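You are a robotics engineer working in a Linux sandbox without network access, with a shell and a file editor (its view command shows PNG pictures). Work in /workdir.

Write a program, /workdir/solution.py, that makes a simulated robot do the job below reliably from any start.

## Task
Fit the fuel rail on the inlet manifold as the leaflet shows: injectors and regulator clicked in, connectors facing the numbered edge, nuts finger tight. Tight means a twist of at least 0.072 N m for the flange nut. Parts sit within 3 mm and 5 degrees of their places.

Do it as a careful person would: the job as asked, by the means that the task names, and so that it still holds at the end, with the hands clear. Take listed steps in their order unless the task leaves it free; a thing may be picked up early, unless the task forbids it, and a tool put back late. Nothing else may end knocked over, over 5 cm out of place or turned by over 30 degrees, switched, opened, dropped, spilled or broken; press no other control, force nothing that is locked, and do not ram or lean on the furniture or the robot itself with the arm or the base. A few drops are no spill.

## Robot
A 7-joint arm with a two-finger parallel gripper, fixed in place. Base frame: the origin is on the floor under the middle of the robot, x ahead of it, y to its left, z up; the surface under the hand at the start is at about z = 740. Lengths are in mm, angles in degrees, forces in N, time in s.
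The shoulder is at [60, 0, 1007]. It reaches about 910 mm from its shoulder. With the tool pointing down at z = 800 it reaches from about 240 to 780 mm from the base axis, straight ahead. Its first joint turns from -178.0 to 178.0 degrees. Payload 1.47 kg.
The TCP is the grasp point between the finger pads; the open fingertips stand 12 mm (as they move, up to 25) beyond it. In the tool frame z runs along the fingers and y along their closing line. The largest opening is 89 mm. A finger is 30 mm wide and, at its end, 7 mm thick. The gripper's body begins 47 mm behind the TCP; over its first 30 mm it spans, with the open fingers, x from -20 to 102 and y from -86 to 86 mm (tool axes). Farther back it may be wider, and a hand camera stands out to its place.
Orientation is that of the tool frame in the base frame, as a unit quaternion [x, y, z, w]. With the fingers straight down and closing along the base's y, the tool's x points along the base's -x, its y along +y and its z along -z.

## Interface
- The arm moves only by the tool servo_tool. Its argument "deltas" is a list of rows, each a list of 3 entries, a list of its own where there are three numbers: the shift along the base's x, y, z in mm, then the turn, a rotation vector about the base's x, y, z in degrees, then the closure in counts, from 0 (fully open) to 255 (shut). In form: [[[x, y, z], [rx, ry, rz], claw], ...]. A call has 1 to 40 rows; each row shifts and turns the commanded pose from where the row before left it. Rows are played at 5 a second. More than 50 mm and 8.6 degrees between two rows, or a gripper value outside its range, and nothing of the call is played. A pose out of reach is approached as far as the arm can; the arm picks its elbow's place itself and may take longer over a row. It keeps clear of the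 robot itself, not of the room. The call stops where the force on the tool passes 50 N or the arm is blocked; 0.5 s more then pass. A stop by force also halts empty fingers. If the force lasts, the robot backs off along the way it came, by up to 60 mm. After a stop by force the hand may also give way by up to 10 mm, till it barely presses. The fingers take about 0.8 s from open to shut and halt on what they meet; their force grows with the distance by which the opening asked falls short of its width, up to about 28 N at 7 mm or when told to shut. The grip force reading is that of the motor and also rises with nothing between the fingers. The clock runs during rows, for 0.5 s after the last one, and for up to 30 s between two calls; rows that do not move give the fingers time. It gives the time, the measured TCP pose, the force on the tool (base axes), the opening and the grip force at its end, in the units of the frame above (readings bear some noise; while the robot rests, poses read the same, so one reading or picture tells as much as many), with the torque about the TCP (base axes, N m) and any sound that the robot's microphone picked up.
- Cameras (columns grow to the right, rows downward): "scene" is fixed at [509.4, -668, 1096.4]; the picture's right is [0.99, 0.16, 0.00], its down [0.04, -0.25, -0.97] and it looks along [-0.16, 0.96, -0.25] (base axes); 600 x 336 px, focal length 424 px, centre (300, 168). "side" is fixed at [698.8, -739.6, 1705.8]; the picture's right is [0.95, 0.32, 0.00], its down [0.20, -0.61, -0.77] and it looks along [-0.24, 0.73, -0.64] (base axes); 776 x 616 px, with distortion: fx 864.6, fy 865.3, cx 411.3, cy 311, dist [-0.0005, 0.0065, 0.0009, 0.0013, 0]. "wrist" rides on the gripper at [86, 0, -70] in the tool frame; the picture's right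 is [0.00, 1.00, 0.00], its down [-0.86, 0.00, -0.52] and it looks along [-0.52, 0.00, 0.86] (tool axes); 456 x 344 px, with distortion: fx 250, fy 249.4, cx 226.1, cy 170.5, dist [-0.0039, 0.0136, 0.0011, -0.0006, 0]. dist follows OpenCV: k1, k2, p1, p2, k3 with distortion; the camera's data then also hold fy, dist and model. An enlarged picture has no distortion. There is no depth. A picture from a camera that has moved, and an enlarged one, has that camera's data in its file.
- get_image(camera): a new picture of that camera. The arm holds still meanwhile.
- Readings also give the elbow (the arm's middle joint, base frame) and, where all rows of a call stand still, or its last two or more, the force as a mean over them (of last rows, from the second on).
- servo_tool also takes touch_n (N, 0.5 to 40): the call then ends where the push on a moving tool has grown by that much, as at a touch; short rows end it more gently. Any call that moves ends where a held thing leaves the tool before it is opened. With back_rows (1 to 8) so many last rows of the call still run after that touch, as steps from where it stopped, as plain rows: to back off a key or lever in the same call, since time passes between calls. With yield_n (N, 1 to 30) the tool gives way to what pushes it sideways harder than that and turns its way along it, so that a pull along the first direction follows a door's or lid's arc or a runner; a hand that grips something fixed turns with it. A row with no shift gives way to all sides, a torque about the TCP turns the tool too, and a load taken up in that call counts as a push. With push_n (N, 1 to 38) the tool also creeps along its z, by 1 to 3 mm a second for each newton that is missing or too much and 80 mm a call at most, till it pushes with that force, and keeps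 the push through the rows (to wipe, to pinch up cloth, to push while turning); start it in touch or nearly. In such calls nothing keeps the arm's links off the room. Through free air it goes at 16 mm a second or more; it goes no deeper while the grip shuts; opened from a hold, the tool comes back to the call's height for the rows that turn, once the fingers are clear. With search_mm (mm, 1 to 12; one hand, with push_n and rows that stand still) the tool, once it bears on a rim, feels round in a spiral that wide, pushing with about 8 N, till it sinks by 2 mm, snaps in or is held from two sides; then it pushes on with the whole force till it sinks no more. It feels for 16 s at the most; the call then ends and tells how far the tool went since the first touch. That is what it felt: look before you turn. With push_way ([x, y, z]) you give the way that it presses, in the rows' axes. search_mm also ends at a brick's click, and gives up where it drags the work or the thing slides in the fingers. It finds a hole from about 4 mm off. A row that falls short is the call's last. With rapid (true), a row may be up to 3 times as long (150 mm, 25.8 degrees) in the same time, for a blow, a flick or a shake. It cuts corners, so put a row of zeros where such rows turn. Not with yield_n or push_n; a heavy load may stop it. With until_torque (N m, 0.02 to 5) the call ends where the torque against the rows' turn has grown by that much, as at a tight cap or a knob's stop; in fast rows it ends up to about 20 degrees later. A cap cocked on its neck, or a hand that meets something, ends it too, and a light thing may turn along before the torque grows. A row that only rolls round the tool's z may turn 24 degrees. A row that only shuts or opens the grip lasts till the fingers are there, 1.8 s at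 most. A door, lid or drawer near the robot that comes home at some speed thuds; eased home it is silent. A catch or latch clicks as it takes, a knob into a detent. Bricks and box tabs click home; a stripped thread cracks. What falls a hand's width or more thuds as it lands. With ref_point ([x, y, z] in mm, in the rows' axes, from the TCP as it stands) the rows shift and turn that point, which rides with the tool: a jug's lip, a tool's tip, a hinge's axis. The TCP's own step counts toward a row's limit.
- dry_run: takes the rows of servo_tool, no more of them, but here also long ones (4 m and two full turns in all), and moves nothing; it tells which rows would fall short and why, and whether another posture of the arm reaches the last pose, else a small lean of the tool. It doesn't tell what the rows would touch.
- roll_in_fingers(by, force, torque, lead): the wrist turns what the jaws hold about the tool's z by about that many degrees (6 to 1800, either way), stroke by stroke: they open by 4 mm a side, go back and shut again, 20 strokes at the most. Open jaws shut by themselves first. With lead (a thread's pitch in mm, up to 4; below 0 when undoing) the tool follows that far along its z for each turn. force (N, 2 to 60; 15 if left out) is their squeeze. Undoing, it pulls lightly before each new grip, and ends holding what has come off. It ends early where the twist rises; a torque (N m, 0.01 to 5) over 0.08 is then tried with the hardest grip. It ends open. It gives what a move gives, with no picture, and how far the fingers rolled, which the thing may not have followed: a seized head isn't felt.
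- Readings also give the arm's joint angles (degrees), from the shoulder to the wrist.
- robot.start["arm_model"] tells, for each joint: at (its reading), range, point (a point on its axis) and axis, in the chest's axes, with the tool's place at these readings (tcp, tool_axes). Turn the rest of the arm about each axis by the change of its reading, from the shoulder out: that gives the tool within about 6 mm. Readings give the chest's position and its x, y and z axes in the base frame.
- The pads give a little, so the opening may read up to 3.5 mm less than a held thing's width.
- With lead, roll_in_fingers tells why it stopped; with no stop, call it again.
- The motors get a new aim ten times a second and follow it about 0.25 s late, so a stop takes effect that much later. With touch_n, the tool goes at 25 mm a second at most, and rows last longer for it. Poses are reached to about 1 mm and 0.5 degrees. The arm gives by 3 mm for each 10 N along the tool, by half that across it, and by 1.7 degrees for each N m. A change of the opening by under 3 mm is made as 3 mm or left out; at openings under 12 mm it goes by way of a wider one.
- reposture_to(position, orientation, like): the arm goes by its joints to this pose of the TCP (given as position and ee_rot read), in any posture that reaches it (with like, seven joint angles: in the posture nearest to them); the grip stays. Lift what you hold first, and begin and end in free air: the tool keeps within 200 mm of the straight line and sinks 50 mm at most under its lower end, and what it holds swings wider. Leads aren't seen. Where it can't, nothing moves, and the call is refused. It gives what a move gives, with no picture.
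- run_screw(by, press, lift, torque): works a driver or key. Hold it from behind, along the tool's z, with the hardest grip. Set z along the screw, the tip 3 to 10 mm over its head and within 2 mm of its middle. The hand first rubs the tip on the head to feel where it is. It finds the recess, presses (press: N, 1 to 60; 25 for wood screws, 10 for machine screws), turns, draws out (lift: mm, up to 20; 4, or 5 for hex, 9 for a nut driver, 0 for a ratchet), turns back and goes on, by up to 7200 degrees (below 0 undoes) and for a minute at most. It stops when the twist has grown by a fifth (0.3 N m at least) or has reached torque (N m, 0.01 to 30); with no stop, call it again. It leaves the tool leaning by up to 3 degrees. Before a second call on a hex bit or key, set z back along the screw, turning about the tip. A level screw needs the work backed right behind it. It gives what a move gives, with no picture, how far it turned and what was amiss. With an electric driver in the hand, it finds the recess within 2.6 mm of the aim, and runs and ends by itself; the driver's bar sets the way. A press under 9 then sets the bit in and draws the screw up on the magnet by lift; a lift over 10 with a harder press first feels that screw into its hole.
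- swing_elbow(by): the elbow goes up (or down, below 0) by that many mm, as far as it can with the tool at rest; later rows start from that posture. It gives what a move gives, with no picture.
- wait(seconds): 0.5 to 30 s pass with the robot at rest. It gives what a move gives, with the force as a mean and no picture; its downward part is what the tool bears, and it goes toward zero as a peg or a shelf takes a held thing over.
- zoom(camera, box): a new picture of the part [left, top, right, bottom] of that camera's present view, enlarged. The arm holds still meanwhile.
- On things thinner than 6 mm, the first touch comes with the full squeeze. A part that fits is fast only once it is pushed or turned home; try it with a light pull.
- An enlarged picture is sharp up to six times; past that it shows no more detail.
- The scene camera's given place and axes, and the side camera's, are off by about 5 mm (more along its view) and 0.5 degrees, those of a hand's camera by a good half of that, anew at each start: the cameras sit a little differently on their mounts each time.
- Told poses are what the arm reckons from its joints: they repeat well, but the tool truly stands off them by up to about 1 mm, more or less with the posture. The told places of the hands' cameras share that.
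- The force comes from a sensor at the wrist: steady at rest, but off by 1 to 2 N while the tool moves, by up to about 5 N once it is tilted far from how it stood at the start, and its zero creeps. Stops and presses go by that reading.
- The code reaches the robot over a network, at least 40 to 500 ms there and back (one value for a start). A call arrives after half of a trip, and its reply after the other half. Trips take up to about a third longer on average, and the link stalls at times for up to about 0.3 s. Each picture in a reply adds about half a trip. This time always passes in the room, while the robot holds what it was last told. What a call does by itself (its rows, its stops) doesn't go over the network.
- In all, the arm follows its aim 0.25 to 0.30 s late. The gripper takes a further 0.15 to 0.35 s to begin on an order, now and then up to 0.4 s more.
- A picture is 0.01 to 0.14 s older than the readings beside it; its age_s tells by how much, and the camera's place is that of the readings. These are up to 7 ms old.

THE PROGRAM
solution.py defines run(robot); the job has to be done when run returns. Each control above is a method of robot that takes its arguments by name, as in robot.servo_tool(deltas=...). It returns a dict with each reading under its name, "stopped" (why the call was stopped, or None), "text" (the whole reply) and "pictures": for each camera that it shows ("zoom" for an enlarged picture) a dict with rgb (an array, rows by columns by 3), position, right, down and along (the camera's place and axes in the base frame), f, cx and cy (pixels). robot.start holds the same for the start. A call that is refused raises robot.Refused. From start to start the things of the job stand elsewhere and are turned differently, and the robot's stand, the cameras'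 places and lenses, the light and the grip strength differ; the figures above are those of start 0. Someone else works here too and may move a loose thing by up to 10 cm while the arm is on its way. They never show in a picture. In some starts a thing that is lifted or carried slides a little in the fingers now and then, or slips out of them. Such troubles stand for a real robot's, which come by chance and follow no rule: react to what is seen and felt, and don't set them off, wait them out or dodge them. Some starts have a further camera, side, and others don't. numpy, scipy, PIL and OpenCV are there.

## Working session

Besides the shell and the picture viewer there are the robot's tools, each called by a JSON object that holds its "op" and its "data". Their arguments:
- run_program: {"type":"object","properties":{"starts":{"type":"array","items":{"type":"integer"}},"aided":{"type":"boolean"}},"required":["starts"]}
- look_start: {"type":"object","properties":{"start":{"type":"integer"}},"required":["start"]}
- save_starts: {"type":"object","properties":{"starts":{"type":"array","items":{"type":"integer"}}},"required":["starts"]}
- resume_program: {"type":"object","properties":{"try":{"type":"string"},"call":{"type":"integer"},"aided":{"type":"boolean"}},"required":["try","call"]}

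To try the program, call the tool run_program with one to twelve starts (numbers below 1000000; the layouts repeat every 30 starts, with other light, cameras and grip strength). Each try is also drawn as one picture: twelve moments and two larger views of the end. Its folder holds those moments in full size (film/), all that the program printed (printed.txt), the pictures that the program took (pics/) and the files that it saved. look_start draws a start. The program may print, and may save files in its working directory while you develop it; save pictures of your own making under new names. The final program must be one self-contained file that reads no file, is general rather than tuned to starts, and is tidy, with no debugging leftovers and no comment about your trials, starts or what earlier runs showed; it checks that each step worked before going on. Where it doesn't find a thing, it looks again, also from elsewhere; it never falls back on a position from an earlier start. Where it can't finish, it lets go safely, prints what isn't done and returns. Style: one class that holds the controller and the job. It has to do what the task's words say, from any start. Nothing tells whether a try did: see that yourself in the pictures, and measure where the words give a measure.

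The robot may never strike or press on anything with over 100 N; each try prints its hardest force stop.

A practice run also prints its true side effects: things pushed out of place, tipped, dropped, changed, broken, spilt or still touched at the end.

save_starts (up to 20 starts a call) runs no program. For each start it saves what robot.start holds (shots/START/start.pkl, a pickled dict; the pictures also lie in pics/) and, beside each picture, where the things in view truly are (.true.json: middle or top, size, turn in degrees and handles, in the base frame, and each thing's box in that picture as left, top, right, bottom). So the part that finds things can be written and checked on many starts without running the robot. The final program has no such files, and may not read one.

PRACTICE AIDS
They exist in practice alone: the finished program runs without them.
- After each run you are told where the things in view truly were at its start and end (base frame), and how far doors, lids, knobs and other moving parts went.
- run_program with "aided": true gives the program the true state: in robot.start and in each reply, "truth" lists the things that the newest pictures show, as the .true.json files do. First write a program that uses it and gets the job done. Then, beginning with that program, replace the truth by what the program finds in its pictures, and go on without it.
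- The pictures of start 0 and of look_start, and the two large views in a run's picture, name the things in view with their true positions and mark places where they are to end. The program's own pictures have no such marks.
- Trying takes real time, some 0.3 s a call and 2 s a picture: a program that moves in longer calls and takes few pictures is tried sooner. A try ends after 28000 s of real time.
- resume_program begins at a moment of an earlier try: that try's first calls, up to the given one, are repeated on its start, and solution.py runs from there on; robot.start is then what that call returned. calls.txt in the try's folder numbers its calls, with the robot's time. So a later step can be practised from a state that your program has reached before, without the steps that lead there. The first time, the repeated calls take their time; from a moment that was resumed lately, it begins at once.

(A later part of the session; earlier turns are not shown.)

```bash
cd /workdir && ls && cat res.txt && wc -l job.py solution.py job_v9.py
```

```text
__pycache__
ba.py
c1.py
c2.py
cam.py
cl.py
cm.py
dev.py
dev_drag.py
dev_full.py
dev_mess.py
dev_mess2.py
dev_peek.py
dev_probe.py
dev_rail.py
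dev_rail2.py
dev_res.py
dev_slip.py
e1.py
e2.py
ed.py
g1.py
g2.py
g3.py
g4.py
harness.py
job.py
job_v1.py
job_v2.py
job_v3.py
job_v4.py
job_v5.py
job_v6.py
job_v7.py
job_v8.py
job_v9.py
kin.py
lay.py
lg.sh
m1.py
mont.py
new0.txt
new1.txt
old0.txt
old1.txt
pics
plans_new.txt
plans_old.txt
res.txt
runs
sh.py
shots
solution.py
start0
t_a.py
t_all.py
t_b.py
t_body.py
t_c.py
t_cls.py
t_cmp.py
t_d.py
t_dim.py
t_draw.py
t_edge.py
t_edge_data.py
t_far.py
t_fit.py
t_fit2.py
t_fit2x.py
t_fit3.py
t_h.py
t_h2.py
t_h3.py
t_h4.py
t_h5.py
t_h6.py
t_ih.py
t_ih2.py
t_ih3.py
t_j4.py
t_mess.py
t_mess2.py
t_mess3.py
t_mess4.py
t_mess5.py
t_mess6.py
t_nut.py
t_pl.py
t_pl2.py
t_probe.py
t_rate.py
t_reg.py
t_reg_data.py
t_right.py
t_roll.py
t_route.py
t_route2.py
t_scan.py
t_see.py
t_sh.py
t_slip.py
t_slip2.py
t_sm.py
t_sm2.py
t_sp.py
t_sp_data.py
t_st.py
t_sv.py
t_tilt.py
t_tilt2.py
t_tiny.py
t_tn.py
t_top.py
t_tr.py
t_ver.py
t_ver2.py
t_ver3.py
v
vw.py
047_start169 378 6
  1777 job.py
  1732 solution.py
  1732 job_v9.py
  5241 total
```

```bash
cd /workdir && sed -n 1,520p job.py
```

```text
"""Fits the fuel rail on the inlet manifold: injectors, spacers, rail, nuts, regulator.

Lengths are in mm and angles in degrees. A pose is a 4 x 4 matrix in the base frame.
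Everything is found and measured with the wrist camera.
"""
import re
from itertools import groupby, product
from types import SimpleNamespace as Record

import cv2
import numpy as np
from numpy.linalg import inv, norm
from scipy.optimize import least_squares
from scipy.sparse.csgraph import dijkstra
from scipy.spatial.transform import Rotation


# ---------------------------------------------------------------- geometry

def shift(x=0.0, y=0.0, z=0.0):
    x, y, z = np.broadcast_arrays(x, y, z)
    pose = np.tile(np.eye(4), x.shape + (1, 1))
    pose[..., :3, 3] = np.stack([x, y, z], -1)
    return pose


def turn(x=0.0, y=0.0, z=0.0):
    """The rotation with this rotation vector."""
    vector = np.stack(np.broadcast_arrays(x, y, z), -1)
    pose = np.tile(np.eye(4), vector.shape[:-1] + (1, 1))
    matrices = Rotation.from_rotvec(vector.reshape(-1, 3), degrees=True).as_matrix()
    pose[..., :3, :3] = matrices.reshape(vector.shape + (3,))
    return pose


def frame(x, y, z, origin=(0, 0, 0)):
    pose = np.eye(4)
    pose[:3] = np.column_stack([x, y, z, origin])
    return pose


def apply(pose, points):
    points = np.asarray(points, float)
    if points.ndim == 1:
        return pose[..., :3, :3] @ points + pose[..., :3, 3]
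    return points @ np.swapaxes(pose[..., :3, :3], -1, -2) + pose[..., None, :3, 3]


def spin(start, goal):
    """The rotation vector that leads from one pose's orientation to another's."""
    relative = goal[..., :3, :3] @ np.swapaxes(start[..., :3, :3], -1, -2)
    return Rotation.from_matrix(relative).as_rotvec(degrees=True)


def unit(vector):
    return vector / (norm(vector, axis=-1, keepdims=True) + 1e-12)


def heading(vector):
    return np.degrees(np.arctan2(vector[..., 1], vector[..., 0]))


def wrap(angle):
    return (angle + 180) % 360 - 180


def ramp(value, low, high):
    return np.clip((value - low) / (high - low), 0, 1)


def downward(yaw, lean=0.0):
    """The tool pointing down with its camera toward yaw, its tip leaning the same way."""
    return turn(z=yaw) @ turn(y=-np.asarray(lean, float)) @ turn(x=180)


# ---------------------------------------------------------------- shapes

def box(colour, x, y, z, pose=np.eye(4)):
    limits = np.array([x, y, z], float)
    return Record(colour=colour, round=False, half=np.ptp(limits, axis=1) / 2, fillet=0,
                  pose=pose @ shift(*limits.mean(1)), corners=apply(pose, list(product(x, y, z))))


def rod(colour, z, radius, pose=np.eye(4), top=None, fillet=0):
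    """A cylinder along z, or a cone if its top has another radius."""
    radii = (radius, radius if top is None else top)
    angles = np.linspace(0, 2 * np.pi, 32, endpoint=False)
    corners = [(r * np.cos(a), r * np.sin(a), h) for r, h in zip(radii, z) for a in angles]
    return Record(colour=colour, round=True, half=np.array([max(radii), (z[1] - z[0]) / 2]), fillet=fillet,
                  pose=pose @ shift(z=np.mean(z)), corners=apply(pose, corners))


def distance(solid, pose, columns):
    """How far points, given as columns, lie outside a solid of a thing that has this pose."""
    back = inv(pose @ solid.pose)
    local = back[:3, :3] @ columns + back[:3, 3:]
    if solid.round:
        local = np.array([norm(local[:2], axis=0), local[2]])
    excess = abs(local) - solid.half[:, None] + solid.fillet
    return norm(np.maximum(excess, 0), axis=0) + np.minimum(excess.max(0), 0) - solid.fillet


TABLE = 740.0
UP = np.array([0.0, 0.0, 1.0])

# The manifold's frame lies on the table under the middle of the row of bosses: x runs from
# boss 1 to boss 4 and -y points at the numbered edge. A fitted part has the same axes.
BOSSES = [np.array([x, 0, 45]) for x in (-144.75, -48.25, 48.25, 144.75)]
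STUDS = [np.array([x, 32.2, 133.5]) for x in (-96.5, 96.5)]
POST_TOP, SPACER_TOP, TAB_TOP = 94.0, 114.0, 119.0
PILOT, PITCH = 7.2, 1.25  # how far a nut slides on before its thread takes, and the thread's pitch
TWIST = 0.12  # N m: finger tight, with a margin
TABS = [np.array([x, 32.2, 32]) for x in (-96.5, 96.5)]
SOCKET = np.array([169.3, 0, 44])
RAIL_SEAT = (0, 0, SPACER_TOP - 26)

SHAPES = {
    'injector': [
        rod('grey', (0, 3), 4.9, top=6.25), rod('grey', (3, 12.6), 6.25), rod('grey', (12.6, 27.3), 10.5),
        rod('green', (27.3, 44.4), 10.5), rod('green', (44.4, 50.1), 10.5, top=5.8),
        rod('green', (50.1, 61.4), 5.8), rod('black', (61.4, 63.5), 7), rod('green', (63.5, 67), 5.7),
        box('green', (-7.45, 7.45), (-5.75, 5.75), (8, 26.1), shift(z=32.1) @ turn(x=62.4))],
    'regulator': [
        rod('gold', (0, 11), 6.1), rod('gold', (11, 16), 6.5, top=18.8), rod('gold', (16, 26), 18.8),
        rod('gold', (26, 30.5), 21), rod('gold', (30.5, 43), 18.7), rod('gold', (43, 45), 18.7, top=16),
        rod('gold', (45, 48.5), 16, top=3), rod('gold', (48.5, 61.5), 2.5)],
    'spacer': [rod('grey', (0, 20), 9.5)],
    'nut': [rod('grey', (0, 2), 8.2), rod('grey', (2, 10), 6.9)],
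    'rail': [
        box('red', (-189, 185), (-11, 11), (12, 32)),
        rod('red', (32, 44), 11, shift(SOCKET[0])),
        rod('inlet', (189, 216), 5, shift(z=22) @ turn(y=-90)),
        *[rod('red', (0, 12), 10.5, shift(x)) for x, _, _ in BOSSES],
        *[box('red', (x - 11, x + 11), (11, y), (26, 32)) for x, y, _ in TABS],
        *[rod('red', (26, 32), 11, shift(x, y)) for x, y, _ in TABS]],
    'injector block': [box('wood', (-62, 62), (-58, 58), (0, 22))],
    'regulator block': [box('wood', (-40, 40), (-40, 40), (0, 22))],
    'leaflet': [
        box('paper', (-210, 210), (0, 3), (0, 306), turn(x=-30)),
        box('foot', (-210, 210), (3, 193), (0, 2))],
    'manifold': [
        box('blue', (-222, 222), (-33, 101), (0, 8)), box('cast', (-193, 193), (-19, 72), (8, 20)),
        box('cast', (-183, 183), (118, 127), (30, 101)),
        *[rod('cast', (8, 12), 5, shift(x, y)) for x in (-213, 213) for y in (-23, 91)],
        *[rod('cast', (20, z), 13.3, shift(x)) for x, _, z in BOSSES],
        *[rod('cast', (20, 72), 19, shift(x, 40)) for x, _, _ in BOSSES],
        *[rod('cast', (24, 139), 20, shift(x, 0, 70) @ turn(x=-90), fillet=20) for x, _, _ in BOSSES],
        *[rod('cast', (20, POST_TOP), 8, shift(x, y)) for x, y, _ in STUDS],
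        *[rod('cast', (POST_TOP, z), 4, shift(x, y)) for x, y, z in STUDS]]}
CORNERS = {kind: np.vstack([s.corners for s in solids]) for kind, solids in SHAPES.items()}
BOUNDS = {kind: box(None, *zip(points.min(0), points.max(0))) for kind, points in CORNERS.items()}
MIDDLE = {kind: (points.min(0) + points.max(0)) / 2 for kind, points in CORNERS.items()}
MIDDLE['injector'][1] = MIDDLE['rail'][1] = 0
RADIUS = {kind: norm(points - MIDDLE[kind], axis=1).max() for kind, points in CORNERS.items()}

# How each kind is searched for: how many there are, its colours, the height at which these
# lie, the turns to try and the ways in which it can rest.
UPRIGHT = [np.eye(4)]
LOOKS = {
    'manifold': Record(count=1, tries=3, colours=['blue'], height=8, yaws=range(0, 360, 3), rests=UPRIGHT),
    'injector block': Record(count=1, tries=4, colours=['wood'], height=22, yaws=range(0, 180, 6), rests=UPRIGHT),
    'regulator block': Record(count=1, tries=4, colours=['wood'], height=22, yaws=range(0, 90, 6), rests=UPRIGHT),
    'rail': Record(count=1, tries=3, colours=['red'], height=28, yaws=range(0, 360, 3),
                   rests=[turn(), turn(x=-38), turn(x=90), turn(y=-1.9) @ turn(x=180)]),
    'regulator': Record(count=1, tries=3, colours=['gold'], height=21, yaws=range(0, 360, 12),
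                        rests=[turn(y=tilt) for tilt in (90, 51, 133, 0, 180)]),
    'injector': Record(count=4, tries=8, colours=['green', 'grey'], height=11, yaws=range(0, 360, 10),
                       rests=[turn(y=90) @ turn(z=-roll) for roll in (0, 55, 90, 125, 180)] + [turn(x=62)])}

# On an end, nuts and spacers are told apart by the height and the radius of their bore's mouth.
TINY = {'spacer': (20, 5.5), 'nut': (10, 4.4)}

# On their side, they are known by their edges: the height of the axis, the score that counts as
# a find, and prisms (from, to, radius, facets that face up, weight).
ON_SIDE = {'spacer': (9.5, 0.5, [(0, 20, 9.5, 12, 1)]),
           'nut': (6.6, 0.4, [(0, 1.3, 8.2, 12, 0.25), (1.3, 10, 7.6, 3, 1)])}

# Where the fingers can pinch each kind: a point and the closing directions in its own frame,
# its width there, and what it costs to choose that pinch.
AROUND = turn(z=np.arange(0, 360, 15))[:, :3, 0]
NEAR_X, NEAR_Y = (turn(z=np.add.outer((0, 180), (0, -5, 5, -10, 10)).ravel())[:, :3, axis] for axis in (0, 1))
X, Y, Z = np.eye(3)
ANY_YAW = turn(z=np.arange(0, 360, 30))
PINCHES = {
    'injector': [((0, -8.2, 39), NEAR_Y, 37.4, 0), ((0, 0, 31), NEAR_X, 21, 0),
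                 ((0, 0, 20), AROUND, 21, 6), ((0, 0, 33.5), [Z, -Z], 67, 8), ((0, 0, 56), AROUND, 12, 14)],
    'regulator': [((0, 0, 28.3), AROUND, 42, 0), ((0, 0, 30.75), [Z, -Z], 61.5, 14)],
    'spacer': [((0, 0, 13), AROUND, 19, 0)],
    'nut': [((0, 0, 7), AROUND, 13.8, 0), ((0, 0, 8.2), AROUND, 13.8, 6), ((0, 0, 1), AROUND, 16.4, 10)],
    'rail': [((x, 0, 22), [Y, -Y], 22, abs(x) / 6) for x in (0, -20, 20, -45, 45)]
            + [((0, 0, 13), [Y, -Y], 22, 4), ((0, 10, 22), [Z, -Z], 20, 0)]
            + [((x, 25, 29), [X, -X], 22, 30) for x, _, _ in TABS]}

# The holes of the injector block, and the radius of every hole that a part plugs into.
HOLES = [(4 + x, y, 22) for x in (-30, 30) for y in (-29, 29)]
BORE = 7.5

# The parts that plug in, and how deep they go.
DEPTHS = {'injector': 12.6, 'regulator': 10.5}


def thing(kind, pose, fixed=False):
    return Record(kind=kind, pose=pose, fixed=fixed, score=1.0, doubt=0.0, moves=0, askew=False)


def middle(item):
    return apply(item.pose, MIDDLE[item.kind])


def resting(kind, attitude):
    """The pose of a thing that rests on z = 0 in this attitude, its middle over the origin."""
    pose = attitude @ shift(*-MIDDLE[kind])
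    return shift(z=-apply(pose, CORNERS[kind])[:, 2].min()) @ pose


# ---------------------------------------------------------------- the hand

FULL_GAP = 88.8
SWIVEL = 99  # the first joint's limit, which keeps the arm off the pole on its stand
STRAIGHTEST = 38  # the elbow's least angle, which leaves the arm room to give
STEEPEST = 75  # the tool's greatest lean near the table
GUARD = 30  # N: the push that ends a move in close quarters
STILL = [(np.zeros(3), np.zeros(3))]
CAMERA = frame([0, 1, 0], [-0.8562, 0, -0.5166], [-0.5166, 0, 0.8562], [86, 0, -70])


def jiggle():
    """Rows that circle and twist a little, and end where they began."""
    steps = np.arange(37)
    size = ramp(np.minimum(steps, steps[::-1]), 0, 6)
    shifts = 1.3 * size[:, None] * turn(z=40 * steps)[:, :3, 0]
    twists = 0.6 * np.outer(size * np.sin(steps * np.pi / 6), UP)
    return list(zip(np.diff(shifts, axis=0), np.diff(twists, axis=0)))


def fingertip(gap):
    """How far the fingertips stand beyond the TCP."""
    return np.sqrt(55 ** 2 - (gap / 2 - 8.9) ** 2) - 30.04


def hand_balls(gap):
    """Balls (x, y, z, radius) in the tool's frame that cover the hand."""
    tip, inner = fingertip(gap), gap / 2
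    finger = [(x, inner + 3.5, tip - 3.5 - back, 4) for x in np.linspace(-11.5, 11.5, 5)
              for back in np.linspace(0, 33, 7)]
    finger += [(x, inner + 9, tip - 12.5 - back, 5) for x in (-3.5, 3.5) for back in range(0, 29, 7)]
    finger += [(x, inner + 11.5, tip - 46, 8) for x in (-8, 0, 8)]
    knuckle = (inner + 20, tip - 58)
    elbow = (np.interp(gap, (19, 47, 89), (52, 64, 78)), -np.interp(gap, (19, 47, 89), (50, 58, 74)))
    finger += [(0, y, z, 12) for y, z in np.linspace(knuckle, elbow, 4)]
    finger += [(0, y, z, 15) for y, z in np.linspace(elbow, (45, -100), 4)[1:]]
    body = [(x, y, -59, 14) for x in (-12, 12) for y in np.linspace(-38, 38, 5)]
    body += [(24.5, y, -50.5, 5) for y in np.linspace(-42, 42, 11)]
    body += [(0, y, -92, 33) for y in (-22, 22)] + [(0, y, -135, 46) for y in (-10, 10)]
    body += [(0, 0, -180, 50), (0, 0, -225, 52)] + [(-45, y, z, 15) for y in (-7, 7) for z in (-91, -103, -116)]
    body += [(91, 0, -83, 24), (70, 0, -95, 15), (50, 0, -106, 15)]
    return np.vstack([finger, np.array(finger) * [1, -1, 1, 1], body])


def headroom(tool, gap):
    """How far the hand stays above the table."""
    balls = hand_balls(gap)
    return (apply(tool, balls[:, :3])[:, 2] - balls[:, 3]).min() - TABLE


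def part_balls(kind):
    """Balls (x, y, z, radius) in a part's frame that cover it."""
    balls = []
    for solid in SHAPES[kind]:
        half = solid.half[[0, 0, 1]] if solid.round else solid.half
        longest = half.argmax()
        radius = np.sort(half)[1]
        for along in np.linspace(-1, 1, int(half[longest] / radius) * 2 - 1) * (half[longest] - radius):
            balls.append([*apply(solid.pose, np.eye(3)[longest] * along), radius + 2])
    return np.array(balls)


# ---------------------------------------------------------------- pictures

def project(view, points):
    local = (np.asarray(points, float) - view.pose[:3, 3]) @ view.pose[:3, :3]
    return local[..., :2] / np.maximum(local[..., 2:], 5) * view.f + view.centre


def sample(image, view, points):
    """The image's values where a list or a grid of points appears in the view."""
    pixels = project(view, points).astype(np.float32)
    values = cv2.remap(image, np.atleast_2d(pixels[..., 0]), np.atleast_2d(pixels[..., 1]), cv2.INTER_LINEAR)
    return values.reshape(pixels.shape[:-1])


def paint(image, pixels, value):
    hull = cv2.convexHull(np.round(np.clip(pixels, -3e4, 3e4) * 8).astype(np.int32))
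    cv2.fillConvexPoly(image, hull, value, shift=3)


def table_colour(pictures):
    pixels = np.vstack([cv2.blur(rgb.astype(np.float32), (5, 5)).reshape(-1, 3) for rgb in pictures])
    red, green, blue = pixels.T
    dull_green = (green > 1.1 * red) & (green < 1.5 * red) & (green > 1.1 * blue) & (green > 35)
    return np.median(pixels[dull_green], axis=0) if dull_green.any() else np.median(pixels, axis=0)


def classify(rgb, table):
    """For each colour, a map from 0 to 1. The table's colour sets the white balance."""
    balanced = cv2.GaussianBlur(rgb.astype(np.float32), (0, 0), 0.7) * np.float32([64, 80, 70] / table)
    logs = np.log(balanced + 3)
    a, b = logs[..., 0] - logs[..., 1], logs[..., 2] - logs[..., 1]
    grey = ramp(np.hypot(a, b), 0.19, 0.09)
    return {'green': np.maximum(ramp(a, -0.35, -0.65), ramp(a, -0.25, -0.35) * ramp(balanced[..., 1] - balanced[..., 0], 28, 44)),
            'red': ramp(a, 0.3, 0.55),
            'gold': ramp(b, -0.4, -0.62) * ramp(a, -0.2, -0.05),
            'wood': ramp(a - b, 0.1, 0.26) * ramp(a, -0.02, 0.08) * ramp(a, 0.45, 0.35) * ramp(b, -0.5, -0.4),
            'blue': ramp(b - a, 0.08, 0.24) * ramp(b, 0, 0.06),
            'table': ramp(np.hypot(a + 0.2, b + 0.12), 0.16, 0.1) * ramp(balanced[..., 1], 25, 35),
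            'grey': grey, 'paper': ramp(a, -0.14, -0.06) * ramp(balanced.mean(2), 62, 82),
            'light': balanced.mean(2),
            'green tint': -a, 'grey tint': a, 'red tint': a, 'gold tint': a - 2 * b}


def mosaic(views, masks, colours, grid):
    """Colour maps over a level grid of points, from the views that look down most steeply."""
    total = np.full(grid.shape[:2], 1e-9, np.float32)
    maps = {colour: np.zeros_like(total) for colour in colours}
    for view, mask in zip(views, masks):
        weight = sample(mask, view, grid) * unit(view.pose[:3, 3] - grid)[..., 2].astype(np.float32) ** 20
        total += weight
        for colour in colours:
            maps[colour] += weight * sample(view.maps[colour], view, grid)
    return {colour: maps[colour] / total for colour in colours}


def level_grid(centre, half, step):
    offsets = np.arange(-round(half / step), round(half / step) + 1) * step
    x, y = np.meshgrid(offsets, offsets)
    return centre + np.stack([x, y, 0 * x], -1)


def stencil(kind, pose, step):
    """For each colour of a thing seen from above: weights, positive on it and negative around it."""
    rim = max(2, round(np.clip(RADIUS[kind] / 8, 4, 12) / step))
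    half = int(RADIUS[kind] / step) + rim
    labels = np.zeros((2 * half + 1,) * 2, np.uint8)
    colours = LOOKS[kind].colours
    for solid in sorted(SHAPES[kind], key=lambda s: (pose @ s.pose)[2, 3]):
        label = colours.index(solid.colour) + 1 if solid.colour in colours else 0
        paint(labels, apply(pose, solid.corners)[:, :2] / step + half, label)
    weights = {}
    for label, colour in enumerate(colours, 1):
        inside = np.float32(labels == label)
        around = cv2.dilate(inside, cv2.getStructuringElement(cv2.MORPH_ELLIPSE, (2 * rim + 1,) * 2)) - inside
        weights[colour] = (inside / inside.sum() - around / around.sum()) / (1 if label == 1 else 4)
    return weights


def outline(view, item, colours):
    """Points on the visible outline of a thing's colours, with their outward normals."""
    eye = view.pose[:3, 3]
    labels = np.zeros_like(view.seen)
    edges = {colour: [] for colour in colours}
    for solid in sorted(SHAPES[item.kind], key=lambda s: -norm((item.pose @ s.pose)[:3, 3] - eye)):
        corners = apply(item.pose, solid.corners)
        pixels = project(view, corners)
        paint(labels, pixels, colours.index(solid.colour) + 1 if solid.colour in colours else 0)
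        if solid.colour in colours:
            starts = corners[cv2.convexHull(np.float32(pixels), returnPoints=False)[:, 0]]
            sides = np.roll(starts, -1, 0) - starts
            normals = unit(np.cross(sides, starts - eye))
            normals *= np.sign(((starts - corners.mean(0)) * normals).sum(1))[:, None]
            marks = np.concatenate([[0], np.cumsum(norm(sides, axis=1))])
            along = np.arange(0, marks[-1], np.clip(RADIUS[item.kind] / 40, 0.7, 3))
            index = np.searchsorted(marks, along, 'right') - 1
            points = starts[index] + unit(sides[index]) * (along - marks[index])[:, None]
            edges[solid.colour].append(np.hstack([points, normals[index]]))
    for label, colour in enumerate(colours, 1):
        points, normals = np.hsplit(np.vstack(edges[colour]), 2)
        margin = normals * max(0.8, 1.5 * norm(middle(item) - eye) / view.f)
        own = np.float32(labels == label)
        keep = (sample(own, view, points - margin) > 0.5) & (sample(own, view, points + margin) < 0.5)
        keep &= np.minimum(sample(view.open, view, points + margin), sample(view.open, view, points - margin)) > 0.9
        if keep.any():
            yield colour, points[keep], normals[keep]


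def colour_edges(profiles):
    """Where along each profile a colour map ends, and how clearly."""
    sums = np.cumsum(profiles - 0.5, axis=1) - 0.002 * abs(np.arange(41) - 20)
    peak = sums.max(1)
    return sums.argmax(1) + 0.5, ramp(peak, 0, 4) * ramp(peak - sums[:, -1], 0, 4)


def tint_edges(profiles):
    """Where along each profile a tint falls most steeply, and how clearly."""
    fall = -np.gradient(cv2.GaussianBlur(profiles, (9, 3), 1.5), axis=1) * np.hanning(61)[10:-10]
    crest = np.maximum(fall - 0.6 * fall.max(1, keepdims=True), 0) + 1e-9
    return crest @ np.arange(41) / crest.sum(1), ramp(fall.max(1), 0.004, 0.02)


def fit(item, views, slack, reach=6.0, axes=np.eye(4), colours=None, sharp=False):
    """Moves a thing's pose until its outline lies on the colour edges, and scores the result.

    slack: how far it may be off along and about the three axes. sharp: for close views.
    """
    colours = colours or LOOKS[item.kind].colours
    basis = np.kron(np.eye(2), axes[:3, :3])
    stiffness = np.diag(1 / np.square(slack))
    moved = np.zeros(6)
    item.score = 0.0
    for span in np.geomspace(reach, max(1.5, reach / 5), 9):
        centre = middle(item)
        rows, errors, weights, scores = [], [], [], []
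        for view in views:
            pixel = norm(centre - view.pose[:3, 3]) / view.f
            steps = np.linspace(-1, 1, 41) * max(span, 2.5 * pixel)
            for colour, points, normals in outline(view, item, colours):
                profiles = sample(view.maps[colour + ' tint' * sharp], view, points[:, None] + normals[:, None] * steps[:, None])
                edges, quality = tint_edges(profiles) if sharp else colour_edges(profiles)
                share = 1.0 if colour == colours[0] else 0.3
                rows.append(np.hstack([normals, np.radians(np.cross(points - centre, normals))]) @ basis)
                errors.append(np.interp(edges, np.arange(41), steps))
                inliers = quality / (1 + (errors[-1] / (0.4 * steps[-1])) ** 2)
                weights.append(share * inliers / (0.5 + pixel) ** 2)
                if share == 1:
                    scores.append(inliers if sharp else profiles[:, :18].mean(1) - profiles[:, 23:].mean(1))
        if not scores:
            break
        rows, errors, weights = np.vstack(rows), np.concatenate(errors), np.concatenate(weights)
        step = np.linalg.solve(rows.T * weights @ rows + stiffness, rows.T @ (weights * errors) - stiffness @ moved)
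        moved += step
        step = basis @ step
        item.pose = shift(*(centre + step[:3])) @ turn(*step[3:]) @ shift(*-centre) @ item.pose
        item.score = float(np.concatenate(scores).mean())
    return item


def settle(item, views):
    """Fits a lying part closely, and lets it rest on the table where it nearly does."""
    fit(item, views, (5, 5, 3, 10, 10, 20), 2.5, sharp=True)
    axis, centre = item.pose[:3, 2], middle(item)
    if abs(axis[2]) < 0.08:
        level = turn(*np.degrees(axis[2]) * np.cross(UP, axis))
        item.pose = shift(*centre) @ level @ shift(*-centre) @ item.pose
        fit(item, views, (5, 5, 3, 10, 0.01, 20), 2.0, turn(z=heading(axis)), sharp=True)
    hover = apply(item.pose, CORNERS[item.kind])[:, 2].min() - TABLE
    if abs(hover) < 4:
        item.pose = shift(z=-hover) @ item.pose


def evidence(item, views):
    """How many more pixels of a thing's main colour than of others lie where its pose puts that colour."""
    total = 0.0
    colour = LOOKS[item.kind].colours[0]
    for view in views:
        mask = np.zeros_like(view.open)
        for solid in sorted(SHAPES[item.kind], key=lambda s: -norm((item.pose @ s.pose - view.pose)[:3, 3])):
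            paint(mask, project(view, apply(item.pose, solid.corners)), float(solid.colour == colour))
        total += (mask * view.open * (view.maps[colour] - 0.35)).sum()
    return total


def spots(maps, step):
    """Maps of how much each point looks like a nut or a spacer on the table, and how bright it is."""
    def around(image, radius):
        offsets = np.int32(np.round(radius / step * turn(z=np.arange(16) * 22.5)[:, :2, 0]))
        return np.array([np.roll(image, offset, (0, 1)) for offset in offsets])

    light, tint = (cv2.GaussianBlur(image, (0, 0), 1 / step) for image in (np.log(maps['light'] + 5), maps['grey tint']))
    scores = []
    for radius in (3, 6):
        brighter = around(light, radius) - around(light, 14)
        contrast = np.minimum(abs(brighter), 0.4) + 3 * np.clip(around(tint, radius) - around(tint, 14), 0, 0.25)
        scores.append(np.sort(contrast, axis=0)[4] * ramp(around(maps['grey'], radius).mean(0), 0.2, 0.7))
    bare = around(maps['table'] + maps['wood'] + maps['blue'] + 0.3 * maps['grey'], 15).mean(0)
    return np.mean(scores, axis=0) * ramp(bare, 0.15, 0.55), brighter.mean(0)


def ring(view, centre, radius, reach, sign=1):
    """The centre of a level circle near a point, or None. sign: 1 if it is darker inside, else -1."""
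    step = 0.15
    grid = level_grid(centre, radius + reach + 1.5, step)
    light = view.maps['light']
    image = cv2.GaussianBlur(np.log(sample(light, view, grid) + 10), (0, 0), 1.2)
    slopes = np.gradient(image)[::-1]
    strength = np.hypot(*slopes)
    offsets = level_grid(np.zeros(3), radius + 1, step)
    band = np.exp(-0.5 * ((norm(offsets, axis=2) - radius) / 0.3) ** 2)
    kernels = np.float32(unit(offsets) * band[..., None] / band.sum())
    votes = sign * sum(cv2.matchTemplate(np.float32(slopes[i] / (strength + np.percentile(strength, 90) + 1e-6)),
                                         kernels[..., i].copy(), cv2.TM_CCORR) for i in (0, 1))
    row, column = np.array(np.unravel_index(votes.argmax(), votes.shape)) + len(offsets) // 2
    centre = grid[row, column]
    spokes = turn(z=np.arange(0, 360, 4))[:, :3, 0]
    design = np.column_stack([spokes[:, :2], np.ones(len(spokes))])
    steps = np.linspace(-0.9, 0.9, 45)
    for _ in range(2):
        profile = sample(light, view, centre + spokes[:, None] * (radius + steps)[:, None])
        rise = np.maximum(sign * np.gradient(profile, axis=1), 0)
        rise = np.maximum(rise - rise.max(1, keepdims=True) / 2, 0) + 1e-9
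        edges = rise @ steps / rise.sum(1)
        weights = np.ones(len(edges))
        for _ in range(8):
            answer = np.linalg.lstsq(design * weights[:, None], edges * weights, rcond=None)[0]
            errors = edges - design @ answer
            weights = 1 / np.sqrt(1 + (errors / 0.08) ** 2)
        centre, radius = centre + [answer[0], answer[1], 0], radius + answer[2]
    whole = sample(view.seen, view, centre + spokes * radius).mean() > 0.7
    return centre if whole and votes.max() > 0.2 and np.median(abs(errors)) < 0.15 else None


def on_side(kind, views, point, floor):
    """The nut or spacer on its side that best explains the edges near a point. From a score of 1 it is a find."""
    height, enough, prisms = ON_SIDE[kind]
    marks, weights = [], []
    for start, end, radius, facets, weight in prisms:
        first, last = (apply(turn(z=np.linspace(90, 270, facets + 1)), (radius, 0, z)) for z in (start, end))
        lengthwise = list(zip(first, last))[::1 if facets == 3 else facets]
        for a, b in [*zip(first, first[1:]), *zip(last, last[1:]), *lengthwise]:
            marks += [(mark, mark + (b - a) / 99) for mark in np.linspace(a, b, round(2 * norm(b - a)), endpoint=False)]
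            weights += [weight] * (len(marks) - len(weights))
    marks, weights = np.array(marks), np.array(weights)[:, None] / sum(weights)
```

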